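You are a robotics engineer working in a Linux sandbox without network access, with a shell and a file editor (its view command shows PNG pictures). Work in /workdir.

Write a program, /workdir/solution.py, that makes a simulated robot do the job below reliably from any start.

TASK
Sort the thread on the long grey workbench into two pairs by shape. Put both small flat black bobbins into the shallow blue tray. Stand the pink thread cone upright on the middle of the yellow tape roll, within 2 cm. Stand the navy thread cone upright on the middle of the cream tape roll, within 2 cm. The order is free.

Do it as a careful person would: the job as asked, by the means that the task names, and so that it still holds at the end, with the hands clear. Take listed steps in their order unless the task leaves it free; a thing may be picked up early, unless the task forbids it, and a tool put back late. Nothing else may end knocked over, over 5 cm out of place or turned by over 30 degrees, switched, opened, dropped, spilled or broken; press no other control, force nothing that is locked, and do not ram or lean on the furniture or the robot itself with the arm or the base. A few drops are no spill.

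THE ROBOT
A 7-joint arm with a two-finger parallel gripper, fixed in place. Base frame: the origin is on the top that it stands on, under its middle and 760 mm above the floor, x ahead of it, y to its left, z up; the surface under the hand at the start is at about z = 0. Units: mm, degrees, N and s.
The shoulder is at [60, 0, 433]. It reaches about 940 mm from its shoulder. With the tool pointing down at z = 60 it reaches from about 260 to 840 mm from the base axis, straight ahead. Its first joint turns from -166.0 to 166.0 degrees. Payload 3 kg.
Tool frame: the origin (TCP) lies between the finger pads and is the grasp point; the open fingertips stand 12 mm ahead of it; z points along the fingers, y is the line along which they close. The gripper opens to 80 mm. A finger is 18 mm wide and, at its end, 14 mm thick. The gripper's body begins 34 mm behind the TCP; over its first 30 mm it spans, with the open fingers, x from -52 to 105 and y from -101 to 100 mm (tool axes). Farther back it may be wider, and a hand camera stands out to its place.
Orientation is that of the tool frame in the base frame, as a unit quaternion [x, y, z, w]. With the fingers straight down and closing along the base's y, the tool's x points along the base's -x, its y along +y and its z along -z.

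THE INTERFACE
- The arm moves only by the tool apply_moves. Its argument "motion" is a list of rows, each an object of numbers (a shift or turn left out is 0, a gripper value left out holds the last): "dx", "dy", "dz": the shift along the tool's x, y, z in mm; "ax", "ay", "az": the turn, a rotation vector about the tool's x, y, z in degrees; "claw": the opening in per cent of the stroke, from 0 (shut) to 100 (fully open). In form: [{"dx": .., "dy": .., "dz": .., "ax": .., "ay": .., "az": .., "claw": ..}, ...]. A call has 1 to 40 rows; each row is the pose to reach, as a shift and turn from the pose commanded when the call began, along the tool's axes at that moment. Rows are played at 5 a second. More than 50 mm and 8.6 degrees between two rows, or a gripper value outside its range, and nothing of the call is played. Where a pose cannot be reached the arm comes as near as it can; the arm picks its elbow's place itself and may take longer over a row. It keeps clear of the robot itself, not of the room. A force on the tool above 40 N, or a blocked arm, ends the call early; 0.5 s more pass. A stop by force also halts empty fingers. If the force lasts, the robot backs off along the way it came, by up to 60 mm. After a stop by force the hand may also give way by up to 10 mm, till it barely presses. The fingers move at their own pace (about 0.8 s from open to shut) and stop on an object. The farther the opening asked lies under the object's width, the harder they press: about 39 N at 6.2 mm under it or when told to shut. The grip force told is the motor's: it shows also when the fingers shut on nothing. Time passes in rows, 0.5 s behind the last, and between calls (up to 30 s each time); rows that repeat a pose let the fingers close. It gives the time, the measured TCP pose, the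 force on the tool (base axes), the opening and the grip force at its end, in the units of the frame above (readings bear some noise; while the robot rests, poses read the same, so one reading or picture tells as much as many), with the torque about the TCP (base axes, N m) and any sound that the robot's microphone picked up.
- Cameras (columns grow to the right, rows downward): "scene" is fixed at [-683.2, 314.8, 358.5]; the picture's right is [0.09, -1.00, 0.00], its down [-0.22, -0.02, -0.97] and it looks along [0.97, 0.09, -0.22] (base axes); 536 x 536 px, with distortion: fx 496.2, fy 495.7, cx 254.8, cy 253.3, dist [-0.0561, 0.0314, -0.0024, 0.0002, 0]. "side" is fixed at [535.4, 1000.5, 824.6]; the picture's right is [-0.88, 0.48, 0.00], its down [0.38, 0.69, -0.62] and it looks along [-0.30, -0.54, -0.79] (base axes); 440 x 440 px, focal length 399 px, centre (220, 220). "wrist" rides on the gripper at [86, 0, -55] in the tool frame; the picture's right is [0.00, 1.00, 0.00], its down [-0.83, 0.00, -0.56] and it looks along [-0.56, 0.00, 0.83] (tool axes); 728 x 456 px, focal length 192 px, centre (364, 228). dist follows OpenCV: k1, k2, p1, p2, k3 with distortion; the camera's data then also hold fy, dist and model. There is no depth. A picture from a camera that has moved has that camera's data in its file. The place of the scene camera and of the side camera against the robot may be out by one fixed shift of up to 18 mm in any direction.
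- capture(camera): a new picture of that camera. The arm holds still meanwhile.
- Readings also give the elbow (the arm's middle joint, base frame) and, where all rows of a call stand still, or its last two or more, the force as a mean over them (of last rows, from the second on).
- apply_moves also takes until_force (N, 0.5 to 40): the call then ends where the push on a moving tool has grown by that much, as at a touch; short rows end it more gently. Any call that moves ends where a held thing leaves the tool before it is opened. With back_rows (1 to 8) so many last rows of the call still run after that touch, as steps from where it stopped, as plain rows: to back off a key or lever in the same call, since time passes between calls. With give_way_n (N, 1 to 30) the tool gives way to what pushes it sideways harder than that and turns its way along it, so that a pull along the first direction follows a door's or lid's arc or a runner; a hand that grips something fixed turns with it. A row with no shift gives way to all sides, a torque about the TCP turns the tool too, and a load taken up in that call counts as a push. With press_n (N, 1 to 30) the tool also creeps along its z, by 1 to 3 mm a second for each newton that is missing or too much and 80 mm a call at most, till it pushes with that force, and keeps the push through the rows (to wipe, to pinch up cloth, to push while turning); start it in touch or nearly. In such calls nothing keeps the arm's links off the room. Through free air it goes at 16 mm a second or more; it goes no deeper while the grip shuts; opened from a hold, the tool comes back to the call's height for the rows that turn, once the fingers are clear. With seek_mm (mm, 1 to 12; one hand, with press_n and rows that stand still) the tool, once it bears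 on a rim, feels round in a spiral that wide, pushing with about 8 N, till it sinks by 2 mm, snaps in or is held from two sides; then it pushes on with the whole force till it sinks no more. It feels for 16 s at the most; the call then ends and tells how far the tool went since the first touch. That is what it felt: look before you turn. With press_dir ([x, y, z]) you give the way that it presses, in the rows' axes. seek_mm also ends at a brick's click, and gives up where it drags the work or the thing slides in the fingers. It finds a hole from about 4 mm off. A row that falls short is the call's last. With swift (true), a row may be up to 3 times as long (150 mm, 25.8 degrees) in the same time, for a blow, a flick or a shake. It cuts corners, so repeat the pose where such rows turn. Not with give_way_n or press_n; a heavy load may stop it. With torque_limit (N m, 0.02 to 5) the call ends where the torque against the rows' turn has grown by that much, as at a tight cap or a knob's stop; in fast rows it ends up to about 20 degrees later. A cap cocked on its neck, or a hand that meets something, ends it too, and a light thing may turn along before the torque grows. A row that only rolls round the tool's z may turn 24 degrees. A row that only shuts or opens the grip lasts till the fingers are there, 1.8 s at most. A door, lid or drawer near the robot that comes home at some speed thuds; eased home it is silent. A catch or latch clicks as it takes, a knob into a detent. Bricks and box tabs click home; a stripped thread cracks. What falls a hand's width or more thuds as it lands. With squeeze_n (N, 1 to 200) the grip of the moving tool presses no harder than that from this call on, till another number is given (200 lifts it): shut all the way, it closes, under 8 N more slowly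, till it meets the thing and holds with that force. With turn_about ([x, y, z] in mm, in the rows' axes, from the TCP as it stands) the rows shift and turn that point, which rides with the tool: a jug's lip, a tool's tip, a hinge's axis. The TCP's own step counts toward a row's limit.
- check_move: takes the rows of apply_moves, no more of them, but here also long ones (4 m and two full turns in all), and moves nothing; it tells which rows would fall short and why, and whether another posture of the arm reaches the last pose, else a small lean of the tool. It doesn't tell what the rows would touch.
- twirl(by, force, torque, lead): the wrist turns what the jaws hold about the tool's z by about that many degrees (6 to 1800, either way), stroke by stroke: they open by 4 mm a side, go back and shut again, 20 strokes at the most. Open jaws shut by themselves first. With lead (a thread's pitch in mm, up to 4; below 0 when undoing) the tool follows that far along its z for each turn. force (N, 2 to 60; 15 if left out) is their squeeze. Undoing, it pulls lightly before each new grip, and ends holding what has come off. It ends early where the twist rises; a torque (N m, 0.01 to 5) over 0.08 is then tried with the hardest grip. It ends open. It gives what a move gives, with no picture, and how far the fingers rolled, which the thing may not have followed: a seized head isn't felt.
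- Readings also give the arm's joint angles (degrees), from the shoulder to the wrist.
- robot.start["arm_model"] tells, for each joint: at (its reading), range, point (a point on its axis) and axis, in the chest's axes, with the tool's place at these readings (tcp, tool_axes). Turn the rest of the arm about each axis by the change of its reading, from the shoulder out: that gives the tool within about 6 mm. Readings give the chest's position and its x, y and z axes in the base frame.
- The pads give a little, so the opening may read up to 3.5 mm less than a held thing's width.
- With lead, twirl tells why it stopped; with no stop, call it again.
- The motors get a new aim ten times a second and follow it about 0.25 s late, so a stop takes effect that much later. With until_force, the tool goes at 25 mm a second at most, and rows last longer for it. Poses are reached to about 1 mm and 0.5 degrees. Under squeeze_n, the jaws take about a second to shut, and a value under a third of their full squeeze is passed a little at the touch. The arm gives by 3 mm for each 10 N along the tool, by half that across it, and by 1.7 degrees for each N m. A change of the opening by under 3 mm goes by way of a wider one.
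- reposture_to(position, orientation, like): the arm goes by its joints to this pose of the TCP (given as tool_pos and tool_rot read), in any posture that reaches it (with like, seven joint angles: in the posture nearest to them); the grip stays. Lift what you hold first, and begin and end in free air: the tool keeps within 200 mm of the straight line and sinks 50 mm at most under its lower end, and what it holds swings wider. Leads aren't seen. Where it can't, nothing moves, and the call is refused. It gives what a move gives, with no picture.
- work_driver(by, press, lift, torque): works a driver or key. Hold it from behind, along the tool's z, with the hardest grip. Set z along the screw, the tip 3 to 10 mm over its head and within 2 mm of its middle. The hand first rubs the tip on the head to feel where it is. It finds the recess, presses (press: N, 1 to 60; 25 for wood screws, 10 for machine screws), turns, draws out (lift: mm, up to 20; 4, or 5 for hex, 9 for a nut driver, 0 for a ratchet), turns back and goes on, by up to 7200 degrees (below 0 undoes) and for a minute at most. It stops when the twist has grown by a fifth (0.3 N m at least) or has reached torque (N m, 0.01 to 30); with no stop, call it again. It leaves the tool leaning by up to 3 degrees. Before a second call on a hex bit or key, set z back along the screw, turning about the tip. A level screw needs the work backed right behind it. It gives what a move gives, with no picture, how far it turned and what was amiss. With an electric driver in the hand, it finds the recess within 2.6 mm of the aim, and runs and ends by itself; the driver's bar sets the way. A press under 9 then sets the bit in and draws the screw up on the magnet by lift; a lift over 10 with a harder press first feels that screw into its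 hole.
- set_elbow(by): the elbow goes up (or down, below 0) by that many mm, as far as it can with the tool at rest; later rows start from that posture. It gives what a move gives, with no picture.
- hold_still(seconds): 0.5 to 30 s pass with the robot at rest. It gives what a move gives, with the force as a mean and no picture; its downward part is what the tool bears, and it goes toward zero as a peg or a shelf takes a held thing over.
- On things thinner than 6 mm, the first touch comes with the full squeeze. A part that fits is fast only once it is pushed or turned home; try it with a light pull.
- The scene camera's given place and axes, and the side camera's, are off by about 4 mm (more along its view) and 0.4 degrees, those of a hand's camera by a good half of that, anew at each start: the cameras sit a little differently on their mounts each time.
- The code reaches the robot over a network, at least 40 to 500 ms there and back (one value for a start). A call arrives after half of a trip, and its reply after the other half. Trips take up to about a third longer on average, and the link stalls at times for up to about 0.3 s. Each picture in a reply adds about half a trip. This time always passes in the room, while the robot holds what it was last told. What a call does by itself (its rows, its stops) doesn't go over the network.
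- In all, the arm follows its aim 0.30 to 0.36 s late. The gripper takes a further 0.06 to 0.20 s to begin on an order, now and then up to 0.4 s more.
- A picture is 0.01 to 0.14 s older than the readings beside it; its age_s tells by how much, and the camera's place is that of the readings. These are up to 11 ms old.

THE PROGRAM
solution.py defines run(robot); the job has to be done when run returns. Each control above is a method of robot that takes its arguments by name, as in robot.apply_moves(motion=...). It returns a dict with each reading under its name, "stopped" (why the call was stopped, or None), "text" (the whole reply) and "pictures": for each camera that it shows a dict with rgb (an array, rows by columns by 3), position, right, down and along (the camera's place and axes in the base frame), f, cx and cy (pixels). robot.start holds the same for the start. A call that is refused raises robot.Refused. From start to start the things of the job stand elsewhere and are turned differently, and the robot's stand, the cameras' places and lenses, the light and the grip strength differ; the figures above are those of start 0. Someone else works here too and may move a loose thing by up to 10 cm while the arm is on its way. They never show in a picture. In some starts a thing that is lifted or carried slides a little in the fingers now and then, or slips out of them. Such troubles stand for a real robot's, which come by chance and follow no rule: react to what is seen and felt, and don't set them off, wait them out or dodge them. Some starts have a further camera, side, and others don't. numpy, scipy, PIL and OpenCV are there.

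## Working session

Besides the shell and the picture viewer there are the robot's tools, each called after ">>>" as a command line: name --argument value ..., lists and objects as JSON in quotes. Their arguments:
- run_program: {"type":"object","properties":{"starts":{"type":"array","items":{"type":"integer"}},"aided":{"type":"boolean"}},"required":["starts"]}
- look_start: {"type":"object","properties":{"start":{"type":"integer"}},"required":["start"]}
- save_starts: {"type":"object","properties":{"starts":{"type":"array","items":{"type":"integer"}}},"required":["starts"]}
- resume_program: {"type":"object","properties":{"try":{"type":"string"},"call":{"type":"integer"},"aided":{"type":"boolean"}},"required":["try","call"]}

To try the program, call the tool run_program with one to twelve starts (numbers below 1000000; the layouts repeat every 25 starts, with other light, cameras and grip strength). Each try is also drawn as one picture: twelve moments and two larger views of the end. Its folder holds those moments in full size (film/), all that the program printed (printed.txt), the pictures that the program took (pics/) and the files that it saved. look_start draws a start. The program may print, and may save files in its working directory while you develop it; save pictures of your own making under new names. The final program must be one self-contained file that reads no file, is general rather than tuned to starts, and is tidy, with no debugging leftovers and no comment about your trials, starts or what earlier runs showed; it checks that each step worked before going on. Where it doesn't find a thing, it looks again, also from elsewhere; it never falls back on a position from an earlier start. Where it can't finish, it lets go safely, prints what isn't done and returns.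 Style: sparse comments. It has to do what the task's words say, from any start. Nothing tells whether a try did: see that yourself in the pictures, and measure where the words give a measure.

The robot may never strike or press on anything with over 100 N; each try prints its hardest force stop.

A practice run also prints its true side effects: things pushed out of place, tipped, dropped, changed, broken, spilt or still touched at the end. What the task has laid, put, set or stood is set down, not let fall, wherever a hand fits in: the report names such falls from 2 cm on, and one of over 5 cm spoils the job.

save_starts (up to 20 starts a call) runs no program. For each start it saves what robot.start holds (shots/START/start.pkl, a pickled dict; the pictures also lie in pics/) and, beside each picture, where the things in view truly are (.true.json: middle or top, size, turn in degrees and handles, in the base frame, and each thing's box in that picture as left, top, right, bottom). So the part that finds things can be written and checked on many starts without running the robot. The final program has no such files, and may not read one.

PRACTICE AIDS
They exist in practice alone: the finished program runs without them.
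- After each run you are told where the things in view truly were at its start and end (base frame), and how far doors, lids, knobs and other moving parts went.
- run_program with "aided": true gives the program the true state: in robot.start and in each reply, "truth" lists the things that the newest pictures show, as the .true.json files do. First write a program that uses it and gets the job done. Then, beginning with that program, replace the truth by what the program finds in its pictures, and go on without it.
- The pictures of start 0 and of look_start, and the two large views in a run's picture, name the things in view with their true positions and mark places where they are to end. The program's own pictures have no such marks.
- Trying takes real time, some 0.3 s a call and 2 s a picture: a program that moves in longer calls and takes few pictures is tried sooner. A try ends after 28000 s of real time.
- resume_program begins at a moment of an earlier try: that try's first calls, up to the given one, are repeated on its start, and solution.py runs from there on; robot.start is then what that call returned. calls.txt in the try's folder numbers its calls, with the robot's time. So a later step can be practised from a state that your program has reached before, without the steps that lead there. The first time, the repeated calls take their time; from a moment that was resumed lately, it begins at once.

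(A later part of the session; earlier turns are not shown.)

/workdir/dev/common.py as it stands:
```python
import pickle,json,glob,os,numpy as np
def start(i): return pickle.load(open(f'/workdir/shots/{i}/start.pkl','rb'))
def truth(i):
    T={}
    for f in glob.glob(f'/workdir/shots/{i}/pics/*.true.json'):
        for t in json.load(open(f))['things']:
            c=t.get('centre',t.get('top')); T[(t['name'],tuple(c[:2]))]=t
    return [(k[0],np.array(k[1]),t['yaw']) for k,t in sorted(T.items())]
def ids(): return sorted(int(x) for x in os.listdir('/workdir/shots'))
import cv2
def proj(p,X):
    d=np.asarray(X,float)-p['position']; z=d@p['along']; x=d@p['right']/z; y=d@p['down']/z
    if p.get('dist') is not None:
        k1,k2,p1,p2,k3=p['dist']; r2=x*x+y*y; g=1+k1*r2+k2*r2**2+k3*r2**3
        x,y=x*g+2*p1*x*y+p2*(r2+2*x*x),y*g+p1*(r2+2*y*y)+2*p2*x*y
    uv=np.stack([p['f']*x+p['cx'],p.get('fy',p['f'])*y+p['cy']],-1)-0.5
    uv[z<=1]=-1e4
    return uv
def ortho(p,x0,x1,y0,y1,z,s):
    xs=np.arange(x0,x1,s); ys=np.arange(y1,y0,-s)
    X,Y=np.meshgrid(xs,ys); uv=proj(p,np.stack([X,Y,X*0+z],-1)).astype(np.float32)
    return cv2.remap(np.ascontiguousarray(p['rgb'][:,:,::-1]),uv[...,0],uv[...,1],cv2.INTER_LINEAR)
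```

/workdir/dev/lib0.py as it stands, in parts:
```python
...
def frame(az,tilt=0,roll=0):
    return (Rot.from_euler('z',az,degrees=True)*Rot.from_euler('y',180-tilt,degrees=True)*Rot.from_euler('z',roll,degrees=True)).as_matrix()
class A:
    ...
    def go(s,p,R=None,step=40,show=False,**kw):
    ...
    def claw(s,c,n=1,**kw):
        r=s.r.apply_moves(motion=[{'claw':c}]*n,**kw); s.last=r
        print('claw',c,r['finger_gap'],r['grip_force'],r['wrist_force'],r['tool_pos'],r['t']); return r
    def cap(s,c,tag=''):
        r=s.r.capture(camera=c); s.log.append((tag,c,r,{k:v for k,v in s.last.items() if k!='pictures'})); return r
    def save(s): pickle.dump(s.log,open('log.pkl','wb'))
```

>>> run_program --starts '[4]' --aided true

```text
start 4: the program ran to its end; ended at 110 s after 61 calls; force stops 0; side effects: none; picture: runs/003_start4/film.png
truly, at the start (base frame, mm): full bobbin middle [269.0, -147.0, 5.0], turned -86.0 degrees; bobbin tray top [555.0, -22.0, 2.0], turned 163.0 degrees; full bobbin middle [598.0, -100.0, 5.0], turned 16.0 degrees; pink thread cone middle [621.0, -257.0, 55.0], turned 132.0 degrees; yellow tape roll middle [358.0, 117.0, 7.0], turned -90.0 degrees; navy thread cone middle [899.0, -29.0, 55.0], turned -5.0 degrees; masking tape roll middle [797.0, -190.0, 23.0], turned -33.0 degrees; thread spool middle [550.0, -194.0, 22.0], turned 0.0 degrees; bobbin tray middle [555.0, -22.0, 8.0], turned 163.0 degrees
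truly, at the end (base frame, mm): full bobbin middle [269.0, -147.0, 5.0], turned -86.0 degrees; bobbin tray top [555.0, -22.0, 2.0], turned 163.0 degrees; full bobbin middle [598.0, -100.0, 5.0], turned 16.0 degrees; pink thread cone middle [625.0, -264.0, 55.0], turned 135.0 degrees; yellow tape roll middle [413.0, 121.0, 7.0], turned -89.0 degrees; navy thread cone middle [899.0, -29.0, 55.0], turned -5.0 degrees; masking tape roll middle [797.0, -190.0, 23.0], turned -33.0 degrees; thread spool middle [550.0, -194.0, 22.0], turned 0.0 degrees; bobbin tray middle [555.0, -22.0, 8.0], turned 163.0 degrees
None [0.8, 0.2, -0.5] 0.0 [-18.7, 50.3, -6.0, 55.7, 4.9, 74.1, -1.9] 90.1
go [ 797 -190  190] err [ 0.5 -0.5 -1.6] ang 0.24 None [-0.6, 0.1, -0.5] 0.0 [-11.1, 56.4, -5.1, 67.3, 5.2, 56.6, 8.0] 93.8
go [ 797 -190  139] err [ 0.  -0.4  0. ] ang 0.31 None [0.9, 0.2, 0.3] 0.0 [-11.4, 61.7, -4.8, 65.4, 5.5, 53.2, 7.9] 96.7
t: 101.5
tool_pos: [796.2, -190.6, 112.0]
tool_rot: [0.215, 0.977, 0.002, -0.001]
wrist_force: [-0.1, 0.2, -0.6]
wrist_torque: [0.01, 0.0, 0.01]
finger_gap: 0.0
grip_force: 25.0
joint angles: [-11.5, 64.8, -4.6, 63.8, 5.6, 51.7, 7.8]
elbow: [371.7, -72.3, 494.3]
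joints allow a turn about the tool's z of: [120.0, -240.0]
chest position: [0.1, 0.0, 433.1]
chest axes: [[1.0, 0.0, 0.0], [0.0, 1.0, 0.0], [0.0, 0.0, 1.0]] ['stopped', 'text', 't', 'tool_pos', 'tool_rot', 'wrist_force', 'wrist_torque', 'finger_gap', 'grip_force', 'joint angles', 'elbow', "joints allow a turn about the tool's z of", 'chest position', 'chest axes', 'truth', 'pictures'] []
go [ 797 -190  112] err [-0.8 -0.6  0. ] ang 0.31 None [-0.1, 0.2, -0.6] 0.0 [-11.5, 64.8, -4.6, 63.8, 5.6, 51.7, 7.8] 101.5
claw 100 80.0 0.1 [-0.1, 0.6, -0.8] [796.1, -190.6, 112.0] 105.2
go [ 797 -190  220] err [ 0.   0.6 -1. ] ang 0.18 None [0.5, -0.7, -0.4] 80.0 [-11.0, 53.4, -5.2, 68.1, 5.1, 58.8, 8.3] 108.0
[{'name': 'full bobbin', 'centre': [269.0, -147.0, 5.0], 'size': [22.0, 22.0, 10.0], 'yaw': -86.0, 'tilt': 0, 'foot_top_z': [0.0, 10.0]}, {'name': 'bobbin tray', 'top': [555.0, -22.0, 2.0], 'size': [96.0, 60.0], 'yaw': 163.0}, {'name': 'full bobbin', 'centre': [598.0, -100.0, 5.0], 'size': [22.0, 22.0, 10.0], 'yaw': 16.0, 'tilt': 0, 'foot_top_z': [0.0, 10.0]}, {'name': 'pink thread cone', 'centre': [625.0, -264.0, 55.0], 'size': [62.0, 62.0, 109.0], 'yaw': 135.0, 'tilt': 0, 'foot_top_z': [0.0, 109.0]}, {'name': 'yellow tape roll', 'centre': [413.0, 121.0, 7.0], 'size': [78.0, 78.0, 14.0], 'yaw': -89.0, 'tilt': 0, 'foot_top_z': [0.0, 14.0]}, {'name': 'navy thread cone', 'centre': [899.0, -29.0, 55.0], 'size': [62.0, 62.0, 109.0], 'yaw': -5.0, 'tilt': 0, 'foot_top_z': [0.0, 109.0]}, {'name': 'masking tape roll', 'centre': [797.0, -190.0, 23.0], 'size': [86.0, 86.0, 45.0], 'yaw': -33.0, 'tilt': 0, 'foot_top_z': [0.0, 45.0]}, {'name': 'thread spool', 'centre': [550.0, -194.0, 22.0], 'size': [28.0, 28.0, 43.0], 'yaw': 0.0, 'tilt': 0, 'foot_top_z': [0.0, 43.0]}, {'name': 'bobbin tray',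 'centre': [555.0, -22.0, 8.0], 'size': [110.0, 75.0, 16.0], 'yaw': 163.0, 'tilt': 0, 'foot_top_z': [0.0, 16.0]}]
```

```bash
cd /workdir; ls runs/003_start4 runs/003_start4/pics | head -30; grep -v "^\[{'name" runs/003_start4/printed.txt | cut -c1-420 | sed -n 12,62p
```

```text
runs/003_start4:
calls.txt
film
film.png
log.pkl
pics
printed.txt
solution.py

runs/003_start4/pics:
000_scene.json
000_scene.png
000_side.json
000_side.png
000_wrist.json
000_wrist.png
002_wrist.json
002_wrist.png
005_wrist.json
005_wrist.png
007_wrist.json
007_wrist.png
011_wrist.json
011_wrist.png
014_wrist.json
014_wrist.png
016_wrist.json
016_wrist.png
019_wrist.json
019_wrist.png
chest axes: [[1.0, 0.0001, 0.0], [-0.0001, 1.0, 0.0], [0.0, 0.0, 1.0]] ['stopped', 'text', 't', 'tool_pos', 'tool_rot', 'wrist_force', 'wrist_torque', 'finger_gap', 'grip_force', 'joint angles', 'elbow', "joints allow a turn about the tool's z of", 'chest position', 'chest axes', 'truth', 'pictures'] []
go [384.  86. 150.] err [-2.  -1.9  1.1] ang 0.33 None [0.2, 0.7, -0.8] 80.1 [24.3, 8.7, -7.0, 166.3, 8.9, 5.1, 58.7] 2.6
taken ['stopped', 'text', 'taken', 'truth', 'pictures']
go [389. 143. 150.] err [-0.  -1.   0.6] ang 0.29 None [-1.1, -0.9, -0.5] 80.1 [10.7, 11.0, 9.0, 161.8, -14.6, 7.5, -6.1] 7.0
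go [358. 117.  50.] err [-1.8  0.  -0.3] ang 0.12 None [-0.1, 0.2, 0.4] 80.1 [26.8, 34.4, -9.3, 159.5, -20.8, -14.6, -0.8] 9.6
go [358. 117. 150.] err [-1.5 -0.3 -0.6] ang 0.26 None [0.2, -0.3, 0.7] 80.1 [8.3, 8.2, 7.8, 168.1, -19.3, 3.9, -4.6] 12.4
go [581. -53. 150.] err [0.4 0.9 0.1] ang 0.13 None [0.0, -0.3, -0.1] 80.1 [2.0, 26.3, -6.7, 131.3, 7.8, 22.8, 38.8] 16.0
go [586.   4. 150.] err [ 0.5 -0.4  0.4] ang 0.26 None [0.4, 0.3, 0.1] 80.1 [-11.4, 26.8, 10.4, 130.8, -12.6, 23.2, -30.7] 20.5
go [ 624. -131.  150.] err [-1.1  0.6  0.5] ang 0.33 None [0.4, -0.3, 0.6] 80.1 [-5.0, 32.1, -7.5, 120.0, 9.1, 28.5, 30.7] 24.9
go [629. -74. 150.] err [ 0.2 -0.2 -0.5] ang 0.26 None [0.4, 0.2, -0.3] 80.1 [-17.6, 32.0, 9.4, 120.8, -11.4, 27.9, -39.5] 29.2
go [ 576. -225.  150.] err [-0.1  0.2 -0.3] ang 0.3 None [0.2, -0.2, 0.0] 80.1 [-13.8, 30.6, -8.9, 123.5, 10.1, 26.4, 19.6] 33.6
go [ 581. -168.  150.] err [-0.2 -0.7  0.4] ang 0.42 None [-0.1, 0.5, -0.5] 80.1 [-27.9, 28.9, 9.0, 126.4, -9.6, 25.4, -51.6] 37.9
go [ 647. -288.  150.] err [1.  0.8 0. ] ang 0.2 None [-0.6, 1.0, 0.2] 80.1 [-17.2, 41.8, -9.3, 101.9, 10.6, 37.2, 17.6] 42.3
go [ 652. -231.  150.] err [-0.1  0.1  0.8] ang 0.2 None [0.2, 0.5, 0.5] 80.1 [-29.1, 39.1, 7.9, 106.8, -9.0, 34.6, -55.3] 46.6
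go [ 791. -182.  150.] err [ 1.  -0.6 -0.2] ang 0.33 None [0.1, 0.1, -0.1] 80.1 [-8.4, 58.9, -8.3, 69.2, 9.1, 52.6, 31.5] 51.1
go [ 789. -196.  150.] err [-0.2  0.6 -0.7] ang 0.16 None [-0.2, 0.7, 0.7] 80.1 [-19.7, 59.0, 6.9, 68.9, -7.6, 52.5, -51.4] 55.5
go [ 797. -190.   95.] err [0.1 1.  1.4] ang 0.2 None [0.1, -0.5, -1.1] 80.1 [-18.4, 67.0, 6.4, 62.2, -7.8, 51.2, -50.9] 58.1
go [ 797. -190.  150.] err [ 0.   0.  -0.4] ang 0.2 None [-0.2, -0.5, 0.2] 80.1 [-18.9, 60.4, 6.8, 66.3, -7.5, 53.7, -50.9] 60.5
{'stopped': None, 'text': 'would fall short: row 1, 2 (row 1: the arm is stretched; short by 75.0 mm and 16.0 degrees; no clear posture reaches the last pose from here)', 'would fall short': 'row 1, 2 (row 1: the arm is stretched; short by 75.0 mm and 16.0 degrees; no clear posture reaches the last pose from here)', 'truth': [{'name': 'full bobbin', 'centre': [269.0, -147.0, 5.0], 'size': [22.0, 22.0, 10.0], 'yaw': -
{'stopped': None, 'text': 'every row is in reach', 'every row is in reach': '', 'truth': [{'name': 'full bobbin', 'centre': [269.0, -147.0, 5.0], 'size': [22.0, 22.0, 10.0], 'yaw': -86.0, 'tilt': 0, 'foot_top_z': [0.0, 10.0]}, {'name': 'bobbin tray', 'top': [555.0, -22.0, 2.0], 'size': [96.0, 60.0], 'yaw': 163.0}, {'name': 'full bobbin', 'centre': [598.0, -100.0, 5.0], 'size': [22.0, 22.0, 10.0], 'yaw': 16.0, 'tilt':
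go [ 621 -257  150] err [ 0.   0.3 -0.9] ang 0.39 None [0.4, 0.0, -0.8] 80.1 [-18.7, 36.8, -5.8, 111.3, 6.4, 32.0, -3.5] 64.5
go [ 621 -257   82] err [ 0.1  0.2 -0.5] ang 0.31 None [0.1, 0.1, 0.3] 80.1 [-19.5, 45.8, -4.8, 107.8, 7.2, 26.5, -4.0] 66.7
claw 0 44.4 18.3 [0.3, -1.1, 0.3] [621.0, -256.7, 81.3] 70.5
claw 0 44.4 19.5 [-0.1, 0.0, 0.3] [621.0, -256.7, 81.3] 72.3
go [ 621 -257  250] err [  0.7  -0.3 -11.3] ang 0.27 stopped in row 9: the held thing left the tool; the commanded pose is now the measured one [0.4, 0.3, 0.0] 14.8 [-17.5, 26.5, -7.3, 112.3, 4.7, 41.3, -2.5] 76.1
t: 78.1
tool_pos: [621.2, -257.0, 238.2]
tool_rot: [0.217, 0.976, -0.001, 0.001]
wrist_force: [0.1, 0.2, -0.6]
mean force: [0.19, 0.04, -0.07]
wrist_torque: [0.0, 0.01, -0.02]
finger_gap: 0.0
grip_force: 25.3
joint angles: [-17.5, 26.5, -7.3, 112.4, 4.7, 41.2, -2.5]
elbow: [262.0, -76.1, 679.3]
chest position: [0.1, 0.0, 433.1]
chest axes: [[1.0, 0.0, 0.0], [0.0, 1.0, 0.0], [0.0, 0.0, 1.0]]
go [ 850 -300  340] err [ 0.5 -0.5  2.1] ang 0.08 None [-0.2, 0.3, -0.4] 0.0 [-16.9, 45.5, -4.4, 82.2, 6.4, 7.5, -2.7] 81.7
go [ 880 -310  330] err [-0.1 -0.9 -0.4] ang 0.43 None [-0.5, 0.0, -0.6] 0.0 [-19.8, 62.9, 0.2, 70.5, 5.4, -28.2, -4.4] 85.3
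go [ 780 -290  340] err [-0.5 -0.5 -0.1] ang 0.23 None [0.8, 0.2, -0.5] 0.0 [-18.7, 50.3, -6.0, 55.7, 4.9, 74.1, -1.9] 90.1
go [ 797 -190  190] err [ 0.5 -0.5 -1.6] ang 0.24 None [-0.6, 0.1, -0.5] 0.0 [-11.1, 56.4, -5.1, 67.3, 5.2, 56.6, 8.0] 93.8
go [ 797 -190  139] err [ 0.  -0.4  0. ] ang 0.31 None [0.9, 0.2, 0.3] 0.0 [-11.4, 61.7, -4.8, 65.4, 5.5, 53.2, 7.9] 96.7
t: 101.5
tool_pos: [796.2, -190.6, 112.0]
tool_rot: [0.215, 0.977, 0.002, -0.001]
wrist_force: [-0.1, 0.2, -0.6]
wrist_torque: [0.01, 0.0, 0.01]
finger_gap: 0.0
grip_force: 25.0
joint angles: [-11.5, 64.8, -4.6, 63.8, 5.6, 51.7, 7.8]
elbow: [371.7, -72.3, 494.3]
```

View /workdir/runs/003_start4/film.png

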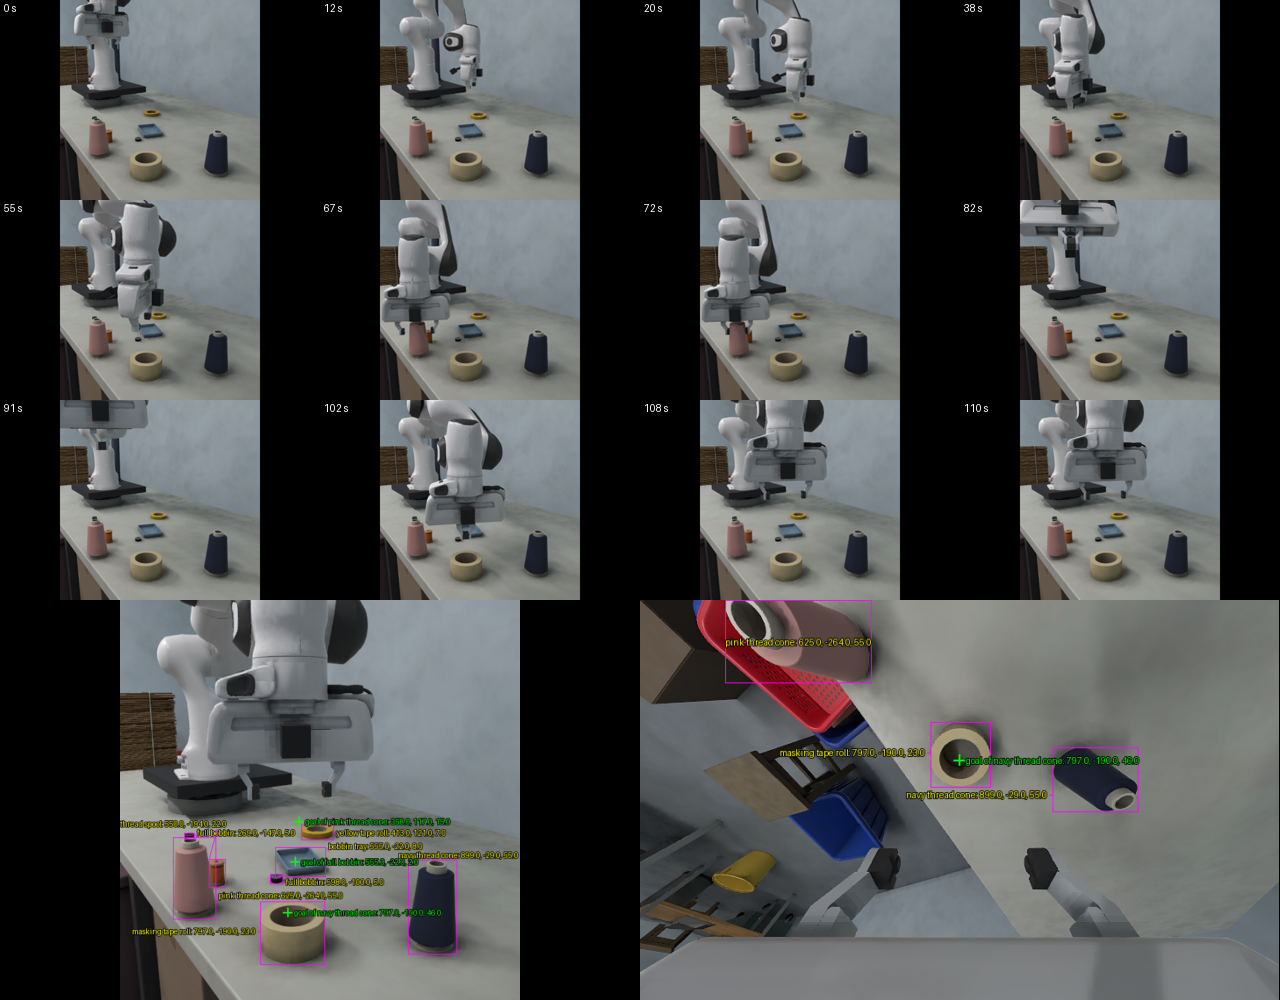

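```bash
cd /workdir/dev; python3 -c "
from common import *
L=pickle.load(open('../runs/003_start4/log.pkl','rb'))
print([(i,t,c) for i,(t,c,r,l) in enumerate(L)])
print([[t['centre'] for t in r['truth'] if 'yellow' in t['name']] for t,c,r,l in L[:4]])
ims=[L[i][2]['pictures']['wrist']['rgb'][0:400,164:564,::-1] for i in [2,3,5,6,7,9,13,15]]
cv2.imwrite('../pics/z.png',np.vstack([np.hstack(ims[:4]),np.hstack(ims[4:])]))
"
```

```text
[(0, 'yellow', 'wrist'), (1, 'yellow', 'wrist'), (2, 'yellow', 'wrist'), (3, 'tray', 'wrist'), (4, 'tray', 'wrist'), (5, 'bob', 'wrist'), (6, 'bob', 'wrist'), (7, 'spool', 'wrist'), (8, 'spool', 'wrist'), (9, 'pink', 'wrist'), (10, 'pink', 'wrist'), (11, 'cream', 'wrist'), (12, 'cream', 'wrist'), (13, 'cream', 'wrist'), (14, 'around', 'wrist'), (15, 'held', 'wrist'), (16, 'held', 'wrist'), (17, 'under', 'scene'), (18, 'held', 'wrist'), (19, 'under', 'scene'), (20, 'held', 'wrist'), (21, 'side', 'scene'), (22, 'held', 'wrist'), (23, 'over', 'wrist'), (24, 'over', 'wrist'), (25, 'placed', 'scene'), (26, 'placed', 'wrist'), (27, 'placed', 'scene'), (28, 'placed', 'wrist')]
[[[358.0, 117.0, 7.0]], [[358.0, 117.0, 7.0]], [[413.0, 121.0, 7.0]], [[413.0, 121.0, 7.0]]]
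```

View /workdir/pics/z.png

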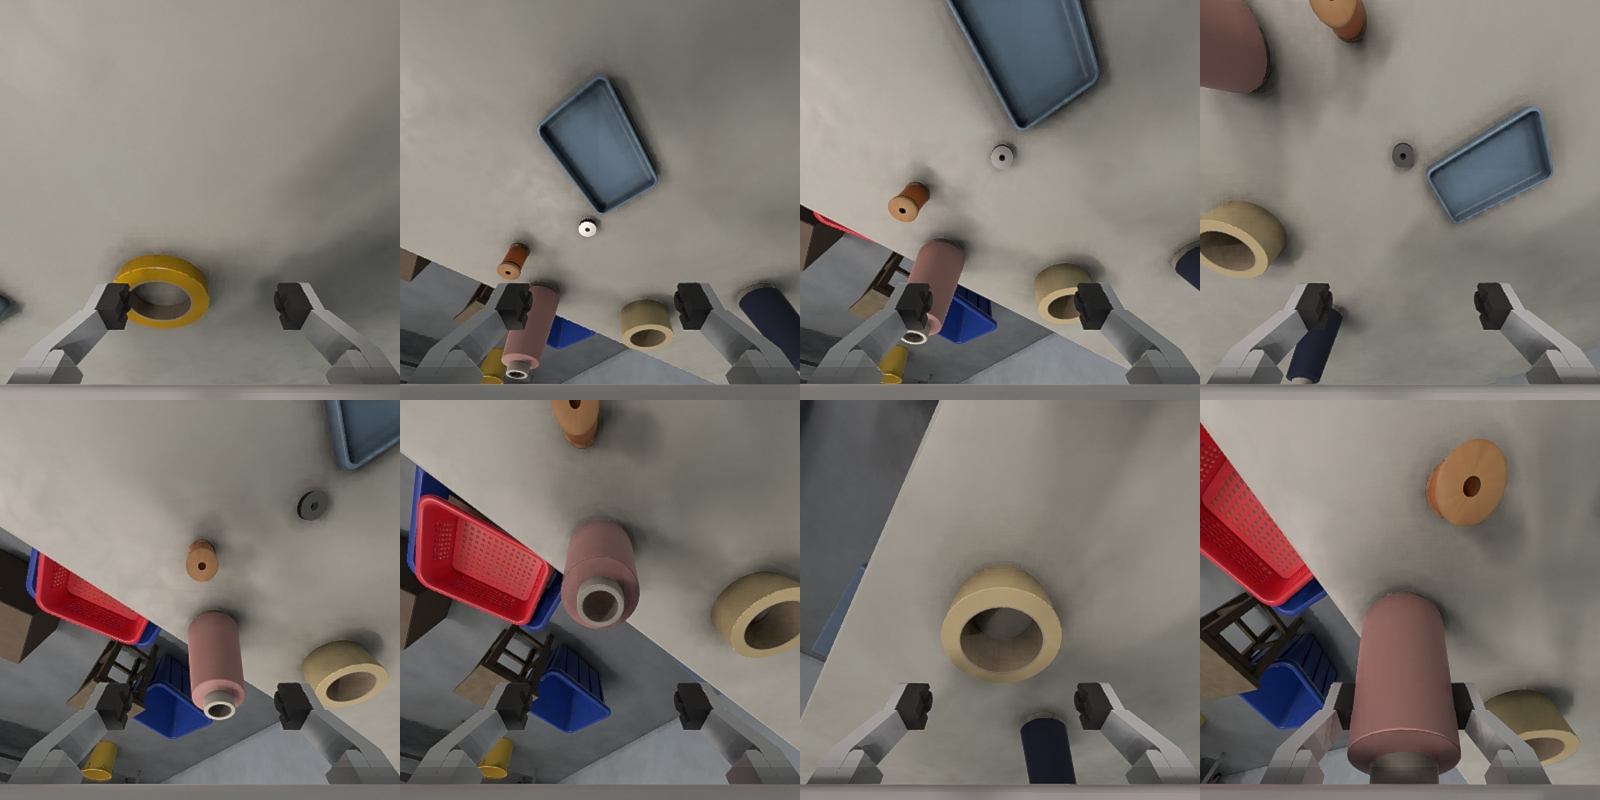

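```bash
cd /workdir; cat dev/lib0.py - > solution.py <<'E'
def pos(r,n): return [t for t in r['truth'] if n in t['name']][0]
def run(robot):
    a=A(robot)
    R=frame(-25)
    a.go([621,-257,160],R); c=pos(a.cap('wrist','above'),'pink')['centre']
    a.go([c[0],c[1],135],R); c=pos(a.cap('wrist','above'),'pink')['centre']
    a.go([c[0],c[1],135],R)
    a.go([c[0],c[1],82],R,step=15); a.cap('wrist','around')
    a.claw(0); a.claw(0,3); a.cap('wrist','held')
    for z in (100,130,170,250):
        r=a.go([c[0],c[1],z],R,step=20); print(pos(r,'pink'))
    print(robot.hold_still(seconds=2)['mean force']); a.cap('wrist','held')
    a.go([880,-310,330],frame(-22,45)); a.cap('scene','under');a.cap('wrist','held')
    a.go([880,-310,300],frame(-22,75)); a.cap('scene','under');a.cap('wrist','held')
    a.go([780,-290,340],frame(-22,0)); a.cap('scene','side');a.cap('wrist','held')
    a.go([797,-190,190],R); c=pos(a.cap('wrist','over'),'mask')['centre']; a.go([c[0],c[1],82+45+12],R,step=15); c=pos(a.cap('wrist','over'),'mask')['centre']
    a.go([c[0],c[1],82+45+12],R,step=15)
    r=a.go([c[0],c[1],82+45-15],R,step=2,until_force=3); print(pos(r,'pink')); a.cap('scene','placed'); a.cap('wrist','placed')
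    a.claw(100); a.go([c[0],c[1],220],R,step=15); a.cap('scene','placed'); r=a.cap('wrist','placed'); print(pos(r,'pink'))
    a.save()
E
```

```text
(no output)
```

>>> run_program --starts '[4,29]' --aided true

```text
start 4: the program ran to its end; ended at 56 s after 37 calls; force stops 0; side effects: none; picture: runs/004_start4/film.png
truly, at the start (base frame, mm): full bobbin middle [269.0, -147.0, 5.0], turned -86.0 degrees; bobbin tray top [555.0, -22.0, 2.0], turned 163.0 degrees; full bobbin middle [598.0, -100.0, 5.0], turned 16.0 degrees; pink thread cone middle [621.0, -257.0, 55.0], turned 132.0 degrees; yellow tape roll middle [358.0, 117.0, 7.0], turned -90.0 degrees; navy thread cone middle [899.0, -29.0, 55.0], turned -5.0 degrees; masking tape roll middle [797.0, -190.0, 23.0], turned -33.0 degrees; thread spool middle [550.0, -194.0, 22.0], turned 0.0 degrees; bobbin tray middle [555.0, -22.0, 8.0], turned 163.0 degrees
truly, at the end (base frame, mm): full bobbin middle [269.0, -147.0, 5.0], turned -86.0 degrees; bobbin tray top [555.0, -22.0, 2.0], turned 163.0 degrees; full bobbin middle [598.0, -100.0, 5.0], turned 16.0 degrees; pink thread cone middle [798.0, -190.0, 99.0], turned 133.0 degrees; yellow tape roll middle [358.0, 117.0, 7.0], turned -90.0 degrees; navy thread cone middle [899.0, -29.0, 55.0], turned -5.0 degrees; masking tape roll middle [797.0, -190.0, 23.0], turned -33.0 degrees; thread spool middle [550.0, -194.0, 22.0], turned 0.0 degrees; bobbin tray middle [555.0, -22.0, 8.0], turned 163.0 degrees
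 'pink thread cone', 'centre': [621.0, -257.0, 72.0], 'size': [62.0, 62.0, 109.0], 'yaw': 133.0, 'tilt': 0, 'foot_top_z': [17.0, 126.0]}
go [ 621. -257.  130.] err [-0.3 -0.3  0.1] ang 0.31 None [0.2, 0.0, -0.5] 44.2 [0.6, 43.0, -25.1, 109.2, 30.6, 34.3, -19.4] 17.7
{'name': 'pink thread cone', 'centre': [621.0, -258.0, 97.0], 'size': [62.0, 62.0, 109.0], 'yaw': 133.0, 'tilt': 0, 'foot_top_z': [43.0, 152.0]}
go [ 621. -257.  170.] err [-1.5  0.9  1.6] ang 0.31 None [0.2, 0.4, -0.6] 43.4 [2.6, 37.8, -27.7, 111.2, 27.7, 37.4, -17.5] 19.3
{'name': 'pink thread cone', 'centre': [621.0, -257.0, 138.0], 'size': [62.0, 62.0, 109.0], 'yaw': 133.0, 'tilt': 0, 'foot_top_z': [83.0, 193.0]}
go [ 621. -257.  250.] err [-1.2  0.3  0.5] ang 0.23 None [0.9, -0.9, -0.8] 42.5 [5.7, 29.1, -32.2, 111.8, 21.4, 45.2, -13.6] 22.0
{'name': 'pink thread cone', 'centre': [620.0, -257.0, 210.0], 'size': [62.0, 62.0, 109.0], 'yaw': 133.0, 'tilt': 0, 'foot_top_z': [155.0, 265.0]}
[0.08, 0.04, -1.18]
go [ 880 -310  330] err [-1.   1.5 -0.4] ang 0.35 None [-0.3, 0.3, -2.0] 42.5 [-5.8, 55.3, -19.9, 68.9, 34.9, 14.5, -18.9] 28.4
go [ 880 -310  300] err [-1.   0.2  0. ] ang 0.23 None [-0.1, 0.4, -0.5] 42.5 [-33.0, 70.5, 29.8, 66.2, 13.4, -31.1, -38.6] 32.3
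go [ 780 -290  340] err [-0.6 -0.7 -0.1] ang 0.12 None [0.1, -0.3, -0.3] 42.5 [-6.0, 54.1, -30.6, 54.4, 25.0, 76.9, -9.1] 37.1
go [ 797 -190  190] err [ 0.2 -0.9  1.4] ang 0.23 None [0.2, -0.1, -1.2] 42.5 [3.5, 60.2, -28.5, 66.3, 28.6, 60.3, -1.8] 40.9
go [ 797. -190.  139.] err [0.5 0.4 0.7] ang 0.26 None [0.0, 0.7, -1.1] 42.5 [2.4, 65.2, -26.7, 64.6, 29.3, 56.3, -1.7] 43.6
go [ 797. -190.  139.] err [0.5 0.4 0.6] ang 0.26 None [0.1, 0.5, -1.1] 42.5 [2.4, 65.2, -26.7, 64.6, 29.3, 56.3, -1.7] 45.8
go [ 797. -190.  112.] err [ 0.7  0.4 27.5] ang 0.36 stopped in row 3: the force on the tool changed by as much as was asked; the commanded pose now lies on the row's line, as far along as the tool got [0.1, 0.0, -0.2] 42.5 [2.4, 65.2, -26.6, 64.7, 29.3, 56.1, -1.7] 47.5
{'name': 'pink thread cone', 'centre': [799.0, -190.0, 99.0], 'size': [62.0, 62.0, 109.0], 'yaw': 133.0, 'tilt': 0, 'foot_top_z': [44.0, 153.0]}
claw 100 79.7 0.1 [-0.5, 0.6, 0.0] [797.6, -189.6, 139.5] 51.2
go [ 797. -190.  220.] err [-1.2 -0.5  0.5] ang 0.27 None [-0.1, -0.3, 0.0] 79.7 [3.4, 57.0, -28.1, 67.4, 26.7, 62.1, -1.2] 53.7
{'name': 'pink thread cone', 'centre': [798.0, -190.0, 99.0], 'size': [62.0, 62.0, 109.0], 'yaw': 133.0, 'tilt': 0, 'foot_top_z': [44.0, 153.0]}

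start 29: the program ran to its end; ended at 45 s after 37 calls; force stops 0; side effects: none; picture: runs/004_start29/film.png
truly, at the start (base frame, mm): full bobbin middle [269.0, -147.0, 5.0], turned -86.0 degrees; bobbin tray top [555.0, -22.0, 2.0], turned 163.0 degrees; full bobbin middle [598.0, -100.0, 5.0], turned 16.0 degrees; pink thread cone middle [621.0, -257.0, 55.0], turned 132.0 degrees; yellow tape roll middle [358.0, 117.0, 7.0], turned -90.0 degrees; navy thread cone middle [899.0, -29.0, 55.0], turned -5.0 degrees; masking tape roll middle [797.0, -190.0, 23.0], turned -33.0 degrees; bobbin tray middle [555.0, -22.0, 8.0], turned 163.0 degrees
truly, at the end (base frame, mm): full bobbin middle [269.0, -147.0, 5.0], turned -86.0 degrees; bobbin tray top [555.0, -22.0, 2.0], turned 163.0 degrees; full bobbin middle [598.0, -100.0, 5.0], turned 16.0 degrees; pink thread cone middle [797.0, -189.0, 99.0], turned 132.0 degrees; yellow tape roll middle [358.0, 117.0, 7.0], turned -90.0 degrees; navy thread cone middle [899.0, -29.0, 55.0], turned -5.0 degrees; masking tape roll middle [797.0, -190.0, 23.0], turned -33.0 degrees; thread spool middle [550.0, -194.0, 22.0], turned 0.0 degrees; bobbin tray middle [555.0, -22.0, 8.0], turned 163.0 degrees
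nk thread cone', 'centre': [621.0, -258.0, 72.0], 'size': [62.0, 62.0, 109.0], 'yaw': 132.0, 'tilt': 1, 'foot_top_z': [17.0, 127.0]}
go [ 621. -257.  130.] err [-0.3  0.1  0.5] ang 0.13 None [0.7, -0.6, -1.3] 44.5 [-11.7, 40.0, -12.6, 110.2, 15.6, 31.4, -9.8] 16.6
{'name': 'pink thread cone', 'centre': [620.0, -257.0, 102.0], 'size': [62.0, 62.0, 109.0], 'yaw': 132.0, 'tilt': 1, 'foot_top_z': [47.0, 157.0]}
go [ 621. -257.  170.] err [-0.8 -0.7  1.6] ang 0.13 None [0.6, 0.3, -1.6] 44.5 [-9.2, 35.1, -15.6, 111.6, 15.5, 35.2, -9.8] 17.9
{'name': 'pink thread cone', 'centre': [620.0, -257.0, 143.0], 'size': [62.0, 62.0, 109.0], 'yaw': 132.0, 'tilt': 1, 'foot_top_z': [88.0, 198.0]}
go [ 621. -257.  250.] err [-0.1 -0.5  0.7] ang 0.13 None [0.0, -0.2, -2.1] 44.5 [-7.3, 26.3, -18.3, 112.2, 11.7, 43.2, -7.2] 19.6
{'name': 'pink thread cone', 'centre': [621.0, -257.0, 222.0], 'size': [62.0, 62.0, 109.0], 'yaw': 132.0, 'tilt': 1, 'foot_top_z': [167.0, 277.0]}
[0.08, 0.01, -1.33]
go [ 880 -310  330] err [-1.  -2.3 -1.2] ang 0.16 None [0.4, 0.2, -1.3] 43.3 [-12.8, 53.9, -10.5, 69.7, 17.9, 12.5, -9.4] 25.1
go [ 880 -310  300] err [-0.2 -1.1 -0.1] ang 0.22 None [0.3, 1.3, -1.3] 43.3 [-24.8, 67.6, 10.8, 67.0, 8.3, -29.9, -16.5] 27.7
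go [ 780 -290  340] err [-0.6 -0.1  1.5] ang 0.19 None [0.4, 0.1, -0.6] 43.3 [-12.5, 51.3, -17.4, 55.4, 13.9, 75.0, -5.1] 31.5
go [ 797 -190  190] err [-1.7  0.1  1.9] ang 0.29 None [0.1, 0.6, -0.8] 43.3 [-4.5, 56.7, -15.1, 68.0, 15.0, 57.4, 4.0] 34.2
go [ 797. -190.  139.] err [-1.5 -0.6 -0.2] ang 0.13 None [0.3, 0.4, -1.1] 43.3 [-5.3, 62.1, -14.1, 66.1, 15.5, 53.4, 3.7] 36.3
go [ 797. -190.  139.] err [-1.4 -0.4  0. ] ang 0.13 None [0.1, 0.3, -1.3] 43.3 [-5.3, 62.1, -14.1, 66.1, 15.5, 53.5, 3.8] 37.8
go [ 797. -190.  112.] err [-0.1 -0.2 21.6] ang 0.13 stopped in row 6: the force on the tool changed by as much as was asked; the commanded pose now lies on the row's line, as far along as the tool got [0.6, -0.2, 0.0] 43.3 [-5.5, 63.0, -13.9, 65.2, 15.5, 53.4, 3.9] 39.7
{'name': 'pink thread cone', 'centre': [796.0, -190.0, 99.0], 'size': [62.0, 62.0, 109.0], 'yaw': 132.0, 'tilt': 2, 'foot_top_z': [43.0, 155.0]}
claw 100 79.8 0.0 [-0.1, 0.5, 0.2] [796.9, -190.2, 133.5] 42.0
go [ 797. -190.  220.] err [-0.3  0.8  0.3] ang 0.24 None [-0.4, 0.0, 0.0] 79.8 [-4.5, 54.0, -15.0, 68.4, 14.0, 59.1, 4.3] 44.0
{'name': 'pink thread cone', 'centre': [797.0, -189.0, 99.0], 'size': [62.0, 62.0, 109.0], 'yaw': 132.0, 'tilt': 2, 'foot_top_z': [43.0, 154.0]}
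```

```bash
cd /workdir; ls runs; for d in $(ls -d runs/* | tail -2); do cut -c1-230 $d/printed.txt; echo; done
```

```text
003_start4
004_start29
004_start4
go [ 621 -257  160] err [0.6 1.6 0.8] ang 0.13 None [0.3, -0.2, -0.2] 80.0 [-10.4, 36.2, -14.0, 111.3, 14.8, 34.1, -9.1] 4.4
go [ 621. -257.  135.] err [ 0.5 -0.2  0.9] ang 0.13 None [-0.7, -0.6, 1.0] 80.0 [-11.4, 39.4, -13.0, 110.2, 15.7, 32.0, -9.8] 6.8
go [ 621. -257.  135.] err [ 0.5 -0.1  0.8] ang 0.13 None [0.1, -0.3, 0.7] 80.0 [-11.4, 39.4, -13.0, 110.2, 15.7, 32.0, -9.8] 8.2
go [ 621. -257.   82.] err [-0.1 -0.7  0.6] ang 0.07 None [-0.4, 0.6, 0.2] 80.0 [-13.1, 46.4, -10.9, 107.4, 17.2, 27.8, -10.9] 9.9
claw 0 44.4 34.6 [0.0, 0.6, 0.6] [621.1, -257.7, 83.0] 12.3
claw 0 44.5 34.9 [-0.4, 0.3, 0.0] [621.1, -257.7, 83.0] 13.9
go [ 621. -257.  100.] err [-0.1 -0.9  0.3] ang 0.13 None [-0.1, -0.6, -0.9] 44.5 [-12.6, 44.0, -11.6, 108.5, 16.6, 29.0, -10.5] 15.4
{'name': 'pink thread cone', 'centre': [621.0, -258.0, 72.0], 'size': [62.0, 62.0, 109.0], 'yaw': 132.0, 'tilt': 1, 'foot_top_z': [17.0, 127.0]}
go [ 621. -257.  130.] err [-0.3  0.1  0.5] ang 0.13 None [0.7, -0.6, -1.3] 44.5 [-11.7, 40.0, -12.6, 110.2, 15.6, 31.4, -9.8] 16.6
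{'name': 'pink thread cone', 'centre': [620.0, -257.0, 102.0], 'size': [62.0, 62.0, 109.0], 'yaw': 132.0, 'tilt': 1, 'foot_top_z': [47.0, 157.0]}
go [ 621. -257.  170.] err [-0.8 -0.7  1.6] ang 0.13 None [0.6, 0.3, -1.6] 44.5 [-9.2, 35.1, -15.6, 111.6, 15.5, 35.2, -9.8] 17.9
{'name': 'pink thread cone', 'centre': [620.0, -257.0, 143.0], 'size': [62.0, 62.0, 109.0], 'yaw': 132.0, 'tilt': 1, 'foot_top_z': [88.0, 198.0]}
go [ 621. -257.  250.] err [-0.1 -0.5  0.7] ang 0.13 None [0.0, -0.2, -2.1] 44.5 [-7.3, 26.3, -18.3, 112.2, 11.7, 43.2, -7.2] 19.6
{'name': 'pink thread cone', 'centre': [621.0, -257.0, 222.0], 'size': [62.0, 62.0, 109.0], 'yaw': 132.0, 'tilt': 1, 'foot_top_z': [167.0, 277.0]}
[0.08, 0.01, -1.33]
go [ 880 -310  330] err [-1.  -2.3 -1.2] ang 0.16 None [0.4, 0.2, -1.3] 43.3 [-12.8, 53.9, -10.5, 69.7, 17.9, 12.5, -9.4] 25.1
go [ 880 -310  300] err [-0.2 -1.1 -0.1] ang 0.22 None [0.3, 1.3, -1.3] 43.3 [-24.8, 67.6, 10.8, 67.0, 8.3, -29.9, -16.5] 27.7
go [ 780 -290  340] err [-0.6 -0.1  1.5] ang 0.19 None [0.4, 0.1, -0.6] 43.3 [-12.5, 51.3, -17.4, 55.4, 13.9, 75.0, -5.1] 31.5
go [ 797 -190  190] err [-1.7  0.1  1.9] ang 0.29 None [0.1, 0.6, -0.8] 43.3 [-4.5, 56.7, -15.1, 68.0, 15.0, 57.4, 4.0] 34.2
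go [ 797. -190.  139.] err [-1.5 -0.6 -0.2] ang 0.13 None [0.3, 0.4, -1.1] 43.3 [-5.3, 62.1, -14.1, 66.1, 15.5, 53.4, 3.7] 36.3
go [ 797. -190.  139.] err [-1.4 -0.4  0. ] ang 0.13 None [0.1, 0.3, -1.3] 43.3 [-5.3, 62.1, -14.1, 66.1, 15.5, 53.5, 3.8] 37.8
go [ 797. -190.  112.] err [-0.1 -0.2 21.6] ang 0.13 stopped in row 6: the force on the tool changed by as much as was asked; the commanded pose now lies on the row's line, as far along as the tool got [0.6, -0.2, 0.0] 43.3 [-5.5,
{'name': 'pink thread cone', 'centre': [796.0, -190.0, 99.0], 'size': [62.0, 62.0, 109.0], 'yaw': 132.0, 'tilt': 2, 'foot_top_z': [43.0, 155.0]}
claw 100 79.8 0.0 [-0.1, 0.5, 0.2] [796.9, -190.2, 133.5] 42.0
go [ 797. -190.  220.] err [-0.3  0.8  0.3] ang 0.24 None [-0.4, 0.0, 0.0] 79.8 [-4.5, 54.0, -15.0, 68.4, 14.0, 59.1, 4.3] 44.0
{'name': 'pink thread cone', 'centre': [797.0, -189.0, 99.0], 'size': [62.0, 62.0, 109.0], 'yaw': 132.0, 'tilt': 2, 'foot_top_z': [43.0, 154.0]}

go [ 621 -257  160] err [-2.2 -0.6  1.4] ang 0.21 None [0.3, 0.5, -0.8] 80.1 [1.9, 39.0, -27.0, 110.8, 28.2, 36.8, -18.0] 2.4
go [ 621. -257.  135.] err [-0.9 -0.9  2.3] ang 0.24 None [-0.4, 0.1, 1.2] 80.1 [0.5, 42.0, -25.1, 109.6, 29.6, 34.7, -18.9] 4.6
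go [ 621. -257.  135.] err [-0.9 -1.   2.2] ang 0.31 None [0.2, 0.1, 0.4] 80.1 [0.4, 42.0, -25.1, 109.7, 29.7, 34.7, -18.9] 6.7
go [ 621. -257.   82.] err [-1.1 -0.6  0.2] ang 0.31 None [0.4, -0.6, 0.2] 80.1 [-2.5, 48.8, -21.3, 106.6, 32.2, 30.5, -20.4] 8.8
claw 0 44.6 37.8 [-0.8, -0.5, 0.3] [619.9, -257.2, 82.1] 12.2
claw 0 44.6 38.1 [0.0, 0.1, -0.4] [619.9, -257.2, 82.1] 13.9
go [ 621. -257.  100.] err [-1.2  0.2 -1. ] ang 0.31 None [0.2, 0.4, -1.4] 44.6 [-1.7, 46.5, -22.2, 107.8, 31.3, 31.6, -19.9] 16.1
{'name': 'pink thread cone', 'centre': [621.0, -257.0, 72.0], 'size': [62.0, 62.0, 109.0], 'yaw': 133.0, 'tilt': 0, 'foot_top_z': [17.0, 126.0]}
go [ 621. -257.  130.] err [-0.3 -0.3  0.1] ang 0.31 None [0.2, 0.0, -0.5] 44.2 [0.6, 43.0, -25.1, 109.2, 30.6, 34.3, -19.4] 17.7
{'name': 'pink thread cone', 'centre': [621.0, -258.0, 97.0], 'size': [62.0, 62.0, 109.0], 'yaw': 133.0, 'tilt': 0, 'foot_top_z': [43.0, 152.0]}
go [ 621. -257.  170.] err [-1.5  0.9  1.6] ang 0.31 None [0.2, 0.4, -0.6] 43.4 [2.6, 37.8, -27.7, 111.2, 27.7, 37.4, -17.5] 19.3
{'name': 'pink thread cone', 'centre': [621.0, -257.0, 138.0], 'size': [62.0, 62.0, 109.0], 'yaw': 133.0, 'tilt': 0, 'foot_top_z': [83.0, 193.0]}
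go [ 621. -257.  250.] err [-1.2  0.3  0.5] ang 0.23 None [0.9, -0.9, -0.8] 42.5 [5.7, 29.1, -32.2, 111.8, 21.4, 45.2, -13.6] 22.0
{'name': 'pink thread cone', 'centre': [620.0, -257.0, 210.0], 'size': [62.0, 62.0, 109.0], 'yaw': 133.0, 'tilt': 0, 'foot_top_z': [155.0, 265.0]}
[0.08, 0.04, -1.18]
go [ 880 -310  330] err [-1.   1.5 -0.4] ang 0.35 None [-0.3, 0.3, -2.0] 42.5 [-5.8, 55.3, -19.9, 68.9, 34.9, 14.5, -18.9] 28.4
go [ 880 -310  300] err [-1.   0.2  0. ] ang 0.23 None [-0.1, 0.4, -0.5] 42.5 [-33.0, 70.5, 29.8, 66.2, 13.4, -31.1, -38.6] 32.3
go [ 780 -290  340] err [-0.6 -0.7 -0.1] ang 0.12 None [0.1, -0.3, -0.3] 42.5 [-6.0, 54.1, -30.6, 54.4, 25.0, 76.9, -9.1] 37.1
go [ 797 -190  190] err [ 0.2 -0.9  1.4] ang 0.23 None [0.2, -0.1, -1.2] 42.5 [3.5, 60.2, -28.5, 66.3, 28.6, 60.3, -1.8] 40.9
go [ 797. -190.  139.] err [0.5 0.4 0.7] ang 0.26 None [0.0, 0.7, -1.1] 42.5 [2.4, 65.2, -26.7, 64.6, 29.3, 56.3, -1.7] 43.6
go [ 797. -190.  139.] err [0.5 0.4 0.6] ang 0.26 None [0.1, 0.5, -1.1] 42.5 [2.4, 65.2, -26.7, 64.6, 29.3, 56.3, -1.7] 45.8
go [ 797. -190.  112.] err [ 0.7  0.4 27.5] ang 0.36 stopped in row 3: the force on the tool changed by as much as was asked; the commanded pose now lies on the row's line, as far along as the tool got [0.1, 0.0, -0.2] 42.5 [2.4, 
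{'name': 'pink thread cone', 'centre': [799.0, -190.0, 99.0], 'size': [62.0, 62.0, 109.0], 'yaw': 133.0, 'tilt': 0, 'foot_top_z': [44.0, 153.0]}
claw 100 79.7 0.1 [-0.5, 0.6, 0.0] [797.6, -189.6, 139.5] 51.2
go [ 797. -190.  220.] err [-1.2 -0.5  0.5] ang 0.27 None [-0.1, -0.3, 0.0] 79.7 [3.4, 57.0, -28.1, 67.4, 26.7, 62.1, -1.2] 53.7
{'name': 'pink thread cone', 'centre': [798.0, -190.0, 99.0], 'size': [62.0, 62.0, 109.0], 'yaw': 133.0, 'tilt': 0, 'foot_top_z': [44.0, 153.0]}
```

```bash
cd /workdir/dev; python3 -c "
from common import *
L=pickle.load(open('../runs/004_start4/log.pkl','rb'))
ims=[]
for t,c,r,l in L:
    if c=='scene':
        p=r['pictures'][c]; ce=[x for x in r['truth'] if 'pink' in x['name']][0]['centre']
        u,v=proj(p,np.array([ce]))[0].astype(int); 
        im=cv2.getRectSubPix(np.ascontiguousarray(p['rgb'][:,:,::-1]),(200,220),(float(u),float(v)))
        ims.append(cv2.resize(im,None,fx=2,fy=2,interpolation=cv2.INTER_CUBIC))
w=[r['pictures'][c]['rgb'][:440,164:564,::-1] for t,c,r,l in L if c=='wrist'][-4:]
cv2.imwrite('../pics/z.png',np.vstack([np.hstack([ims[i] for i in (0,1,2,4)]),np.hstack(w)]))
"
```

```text
(no output)
```

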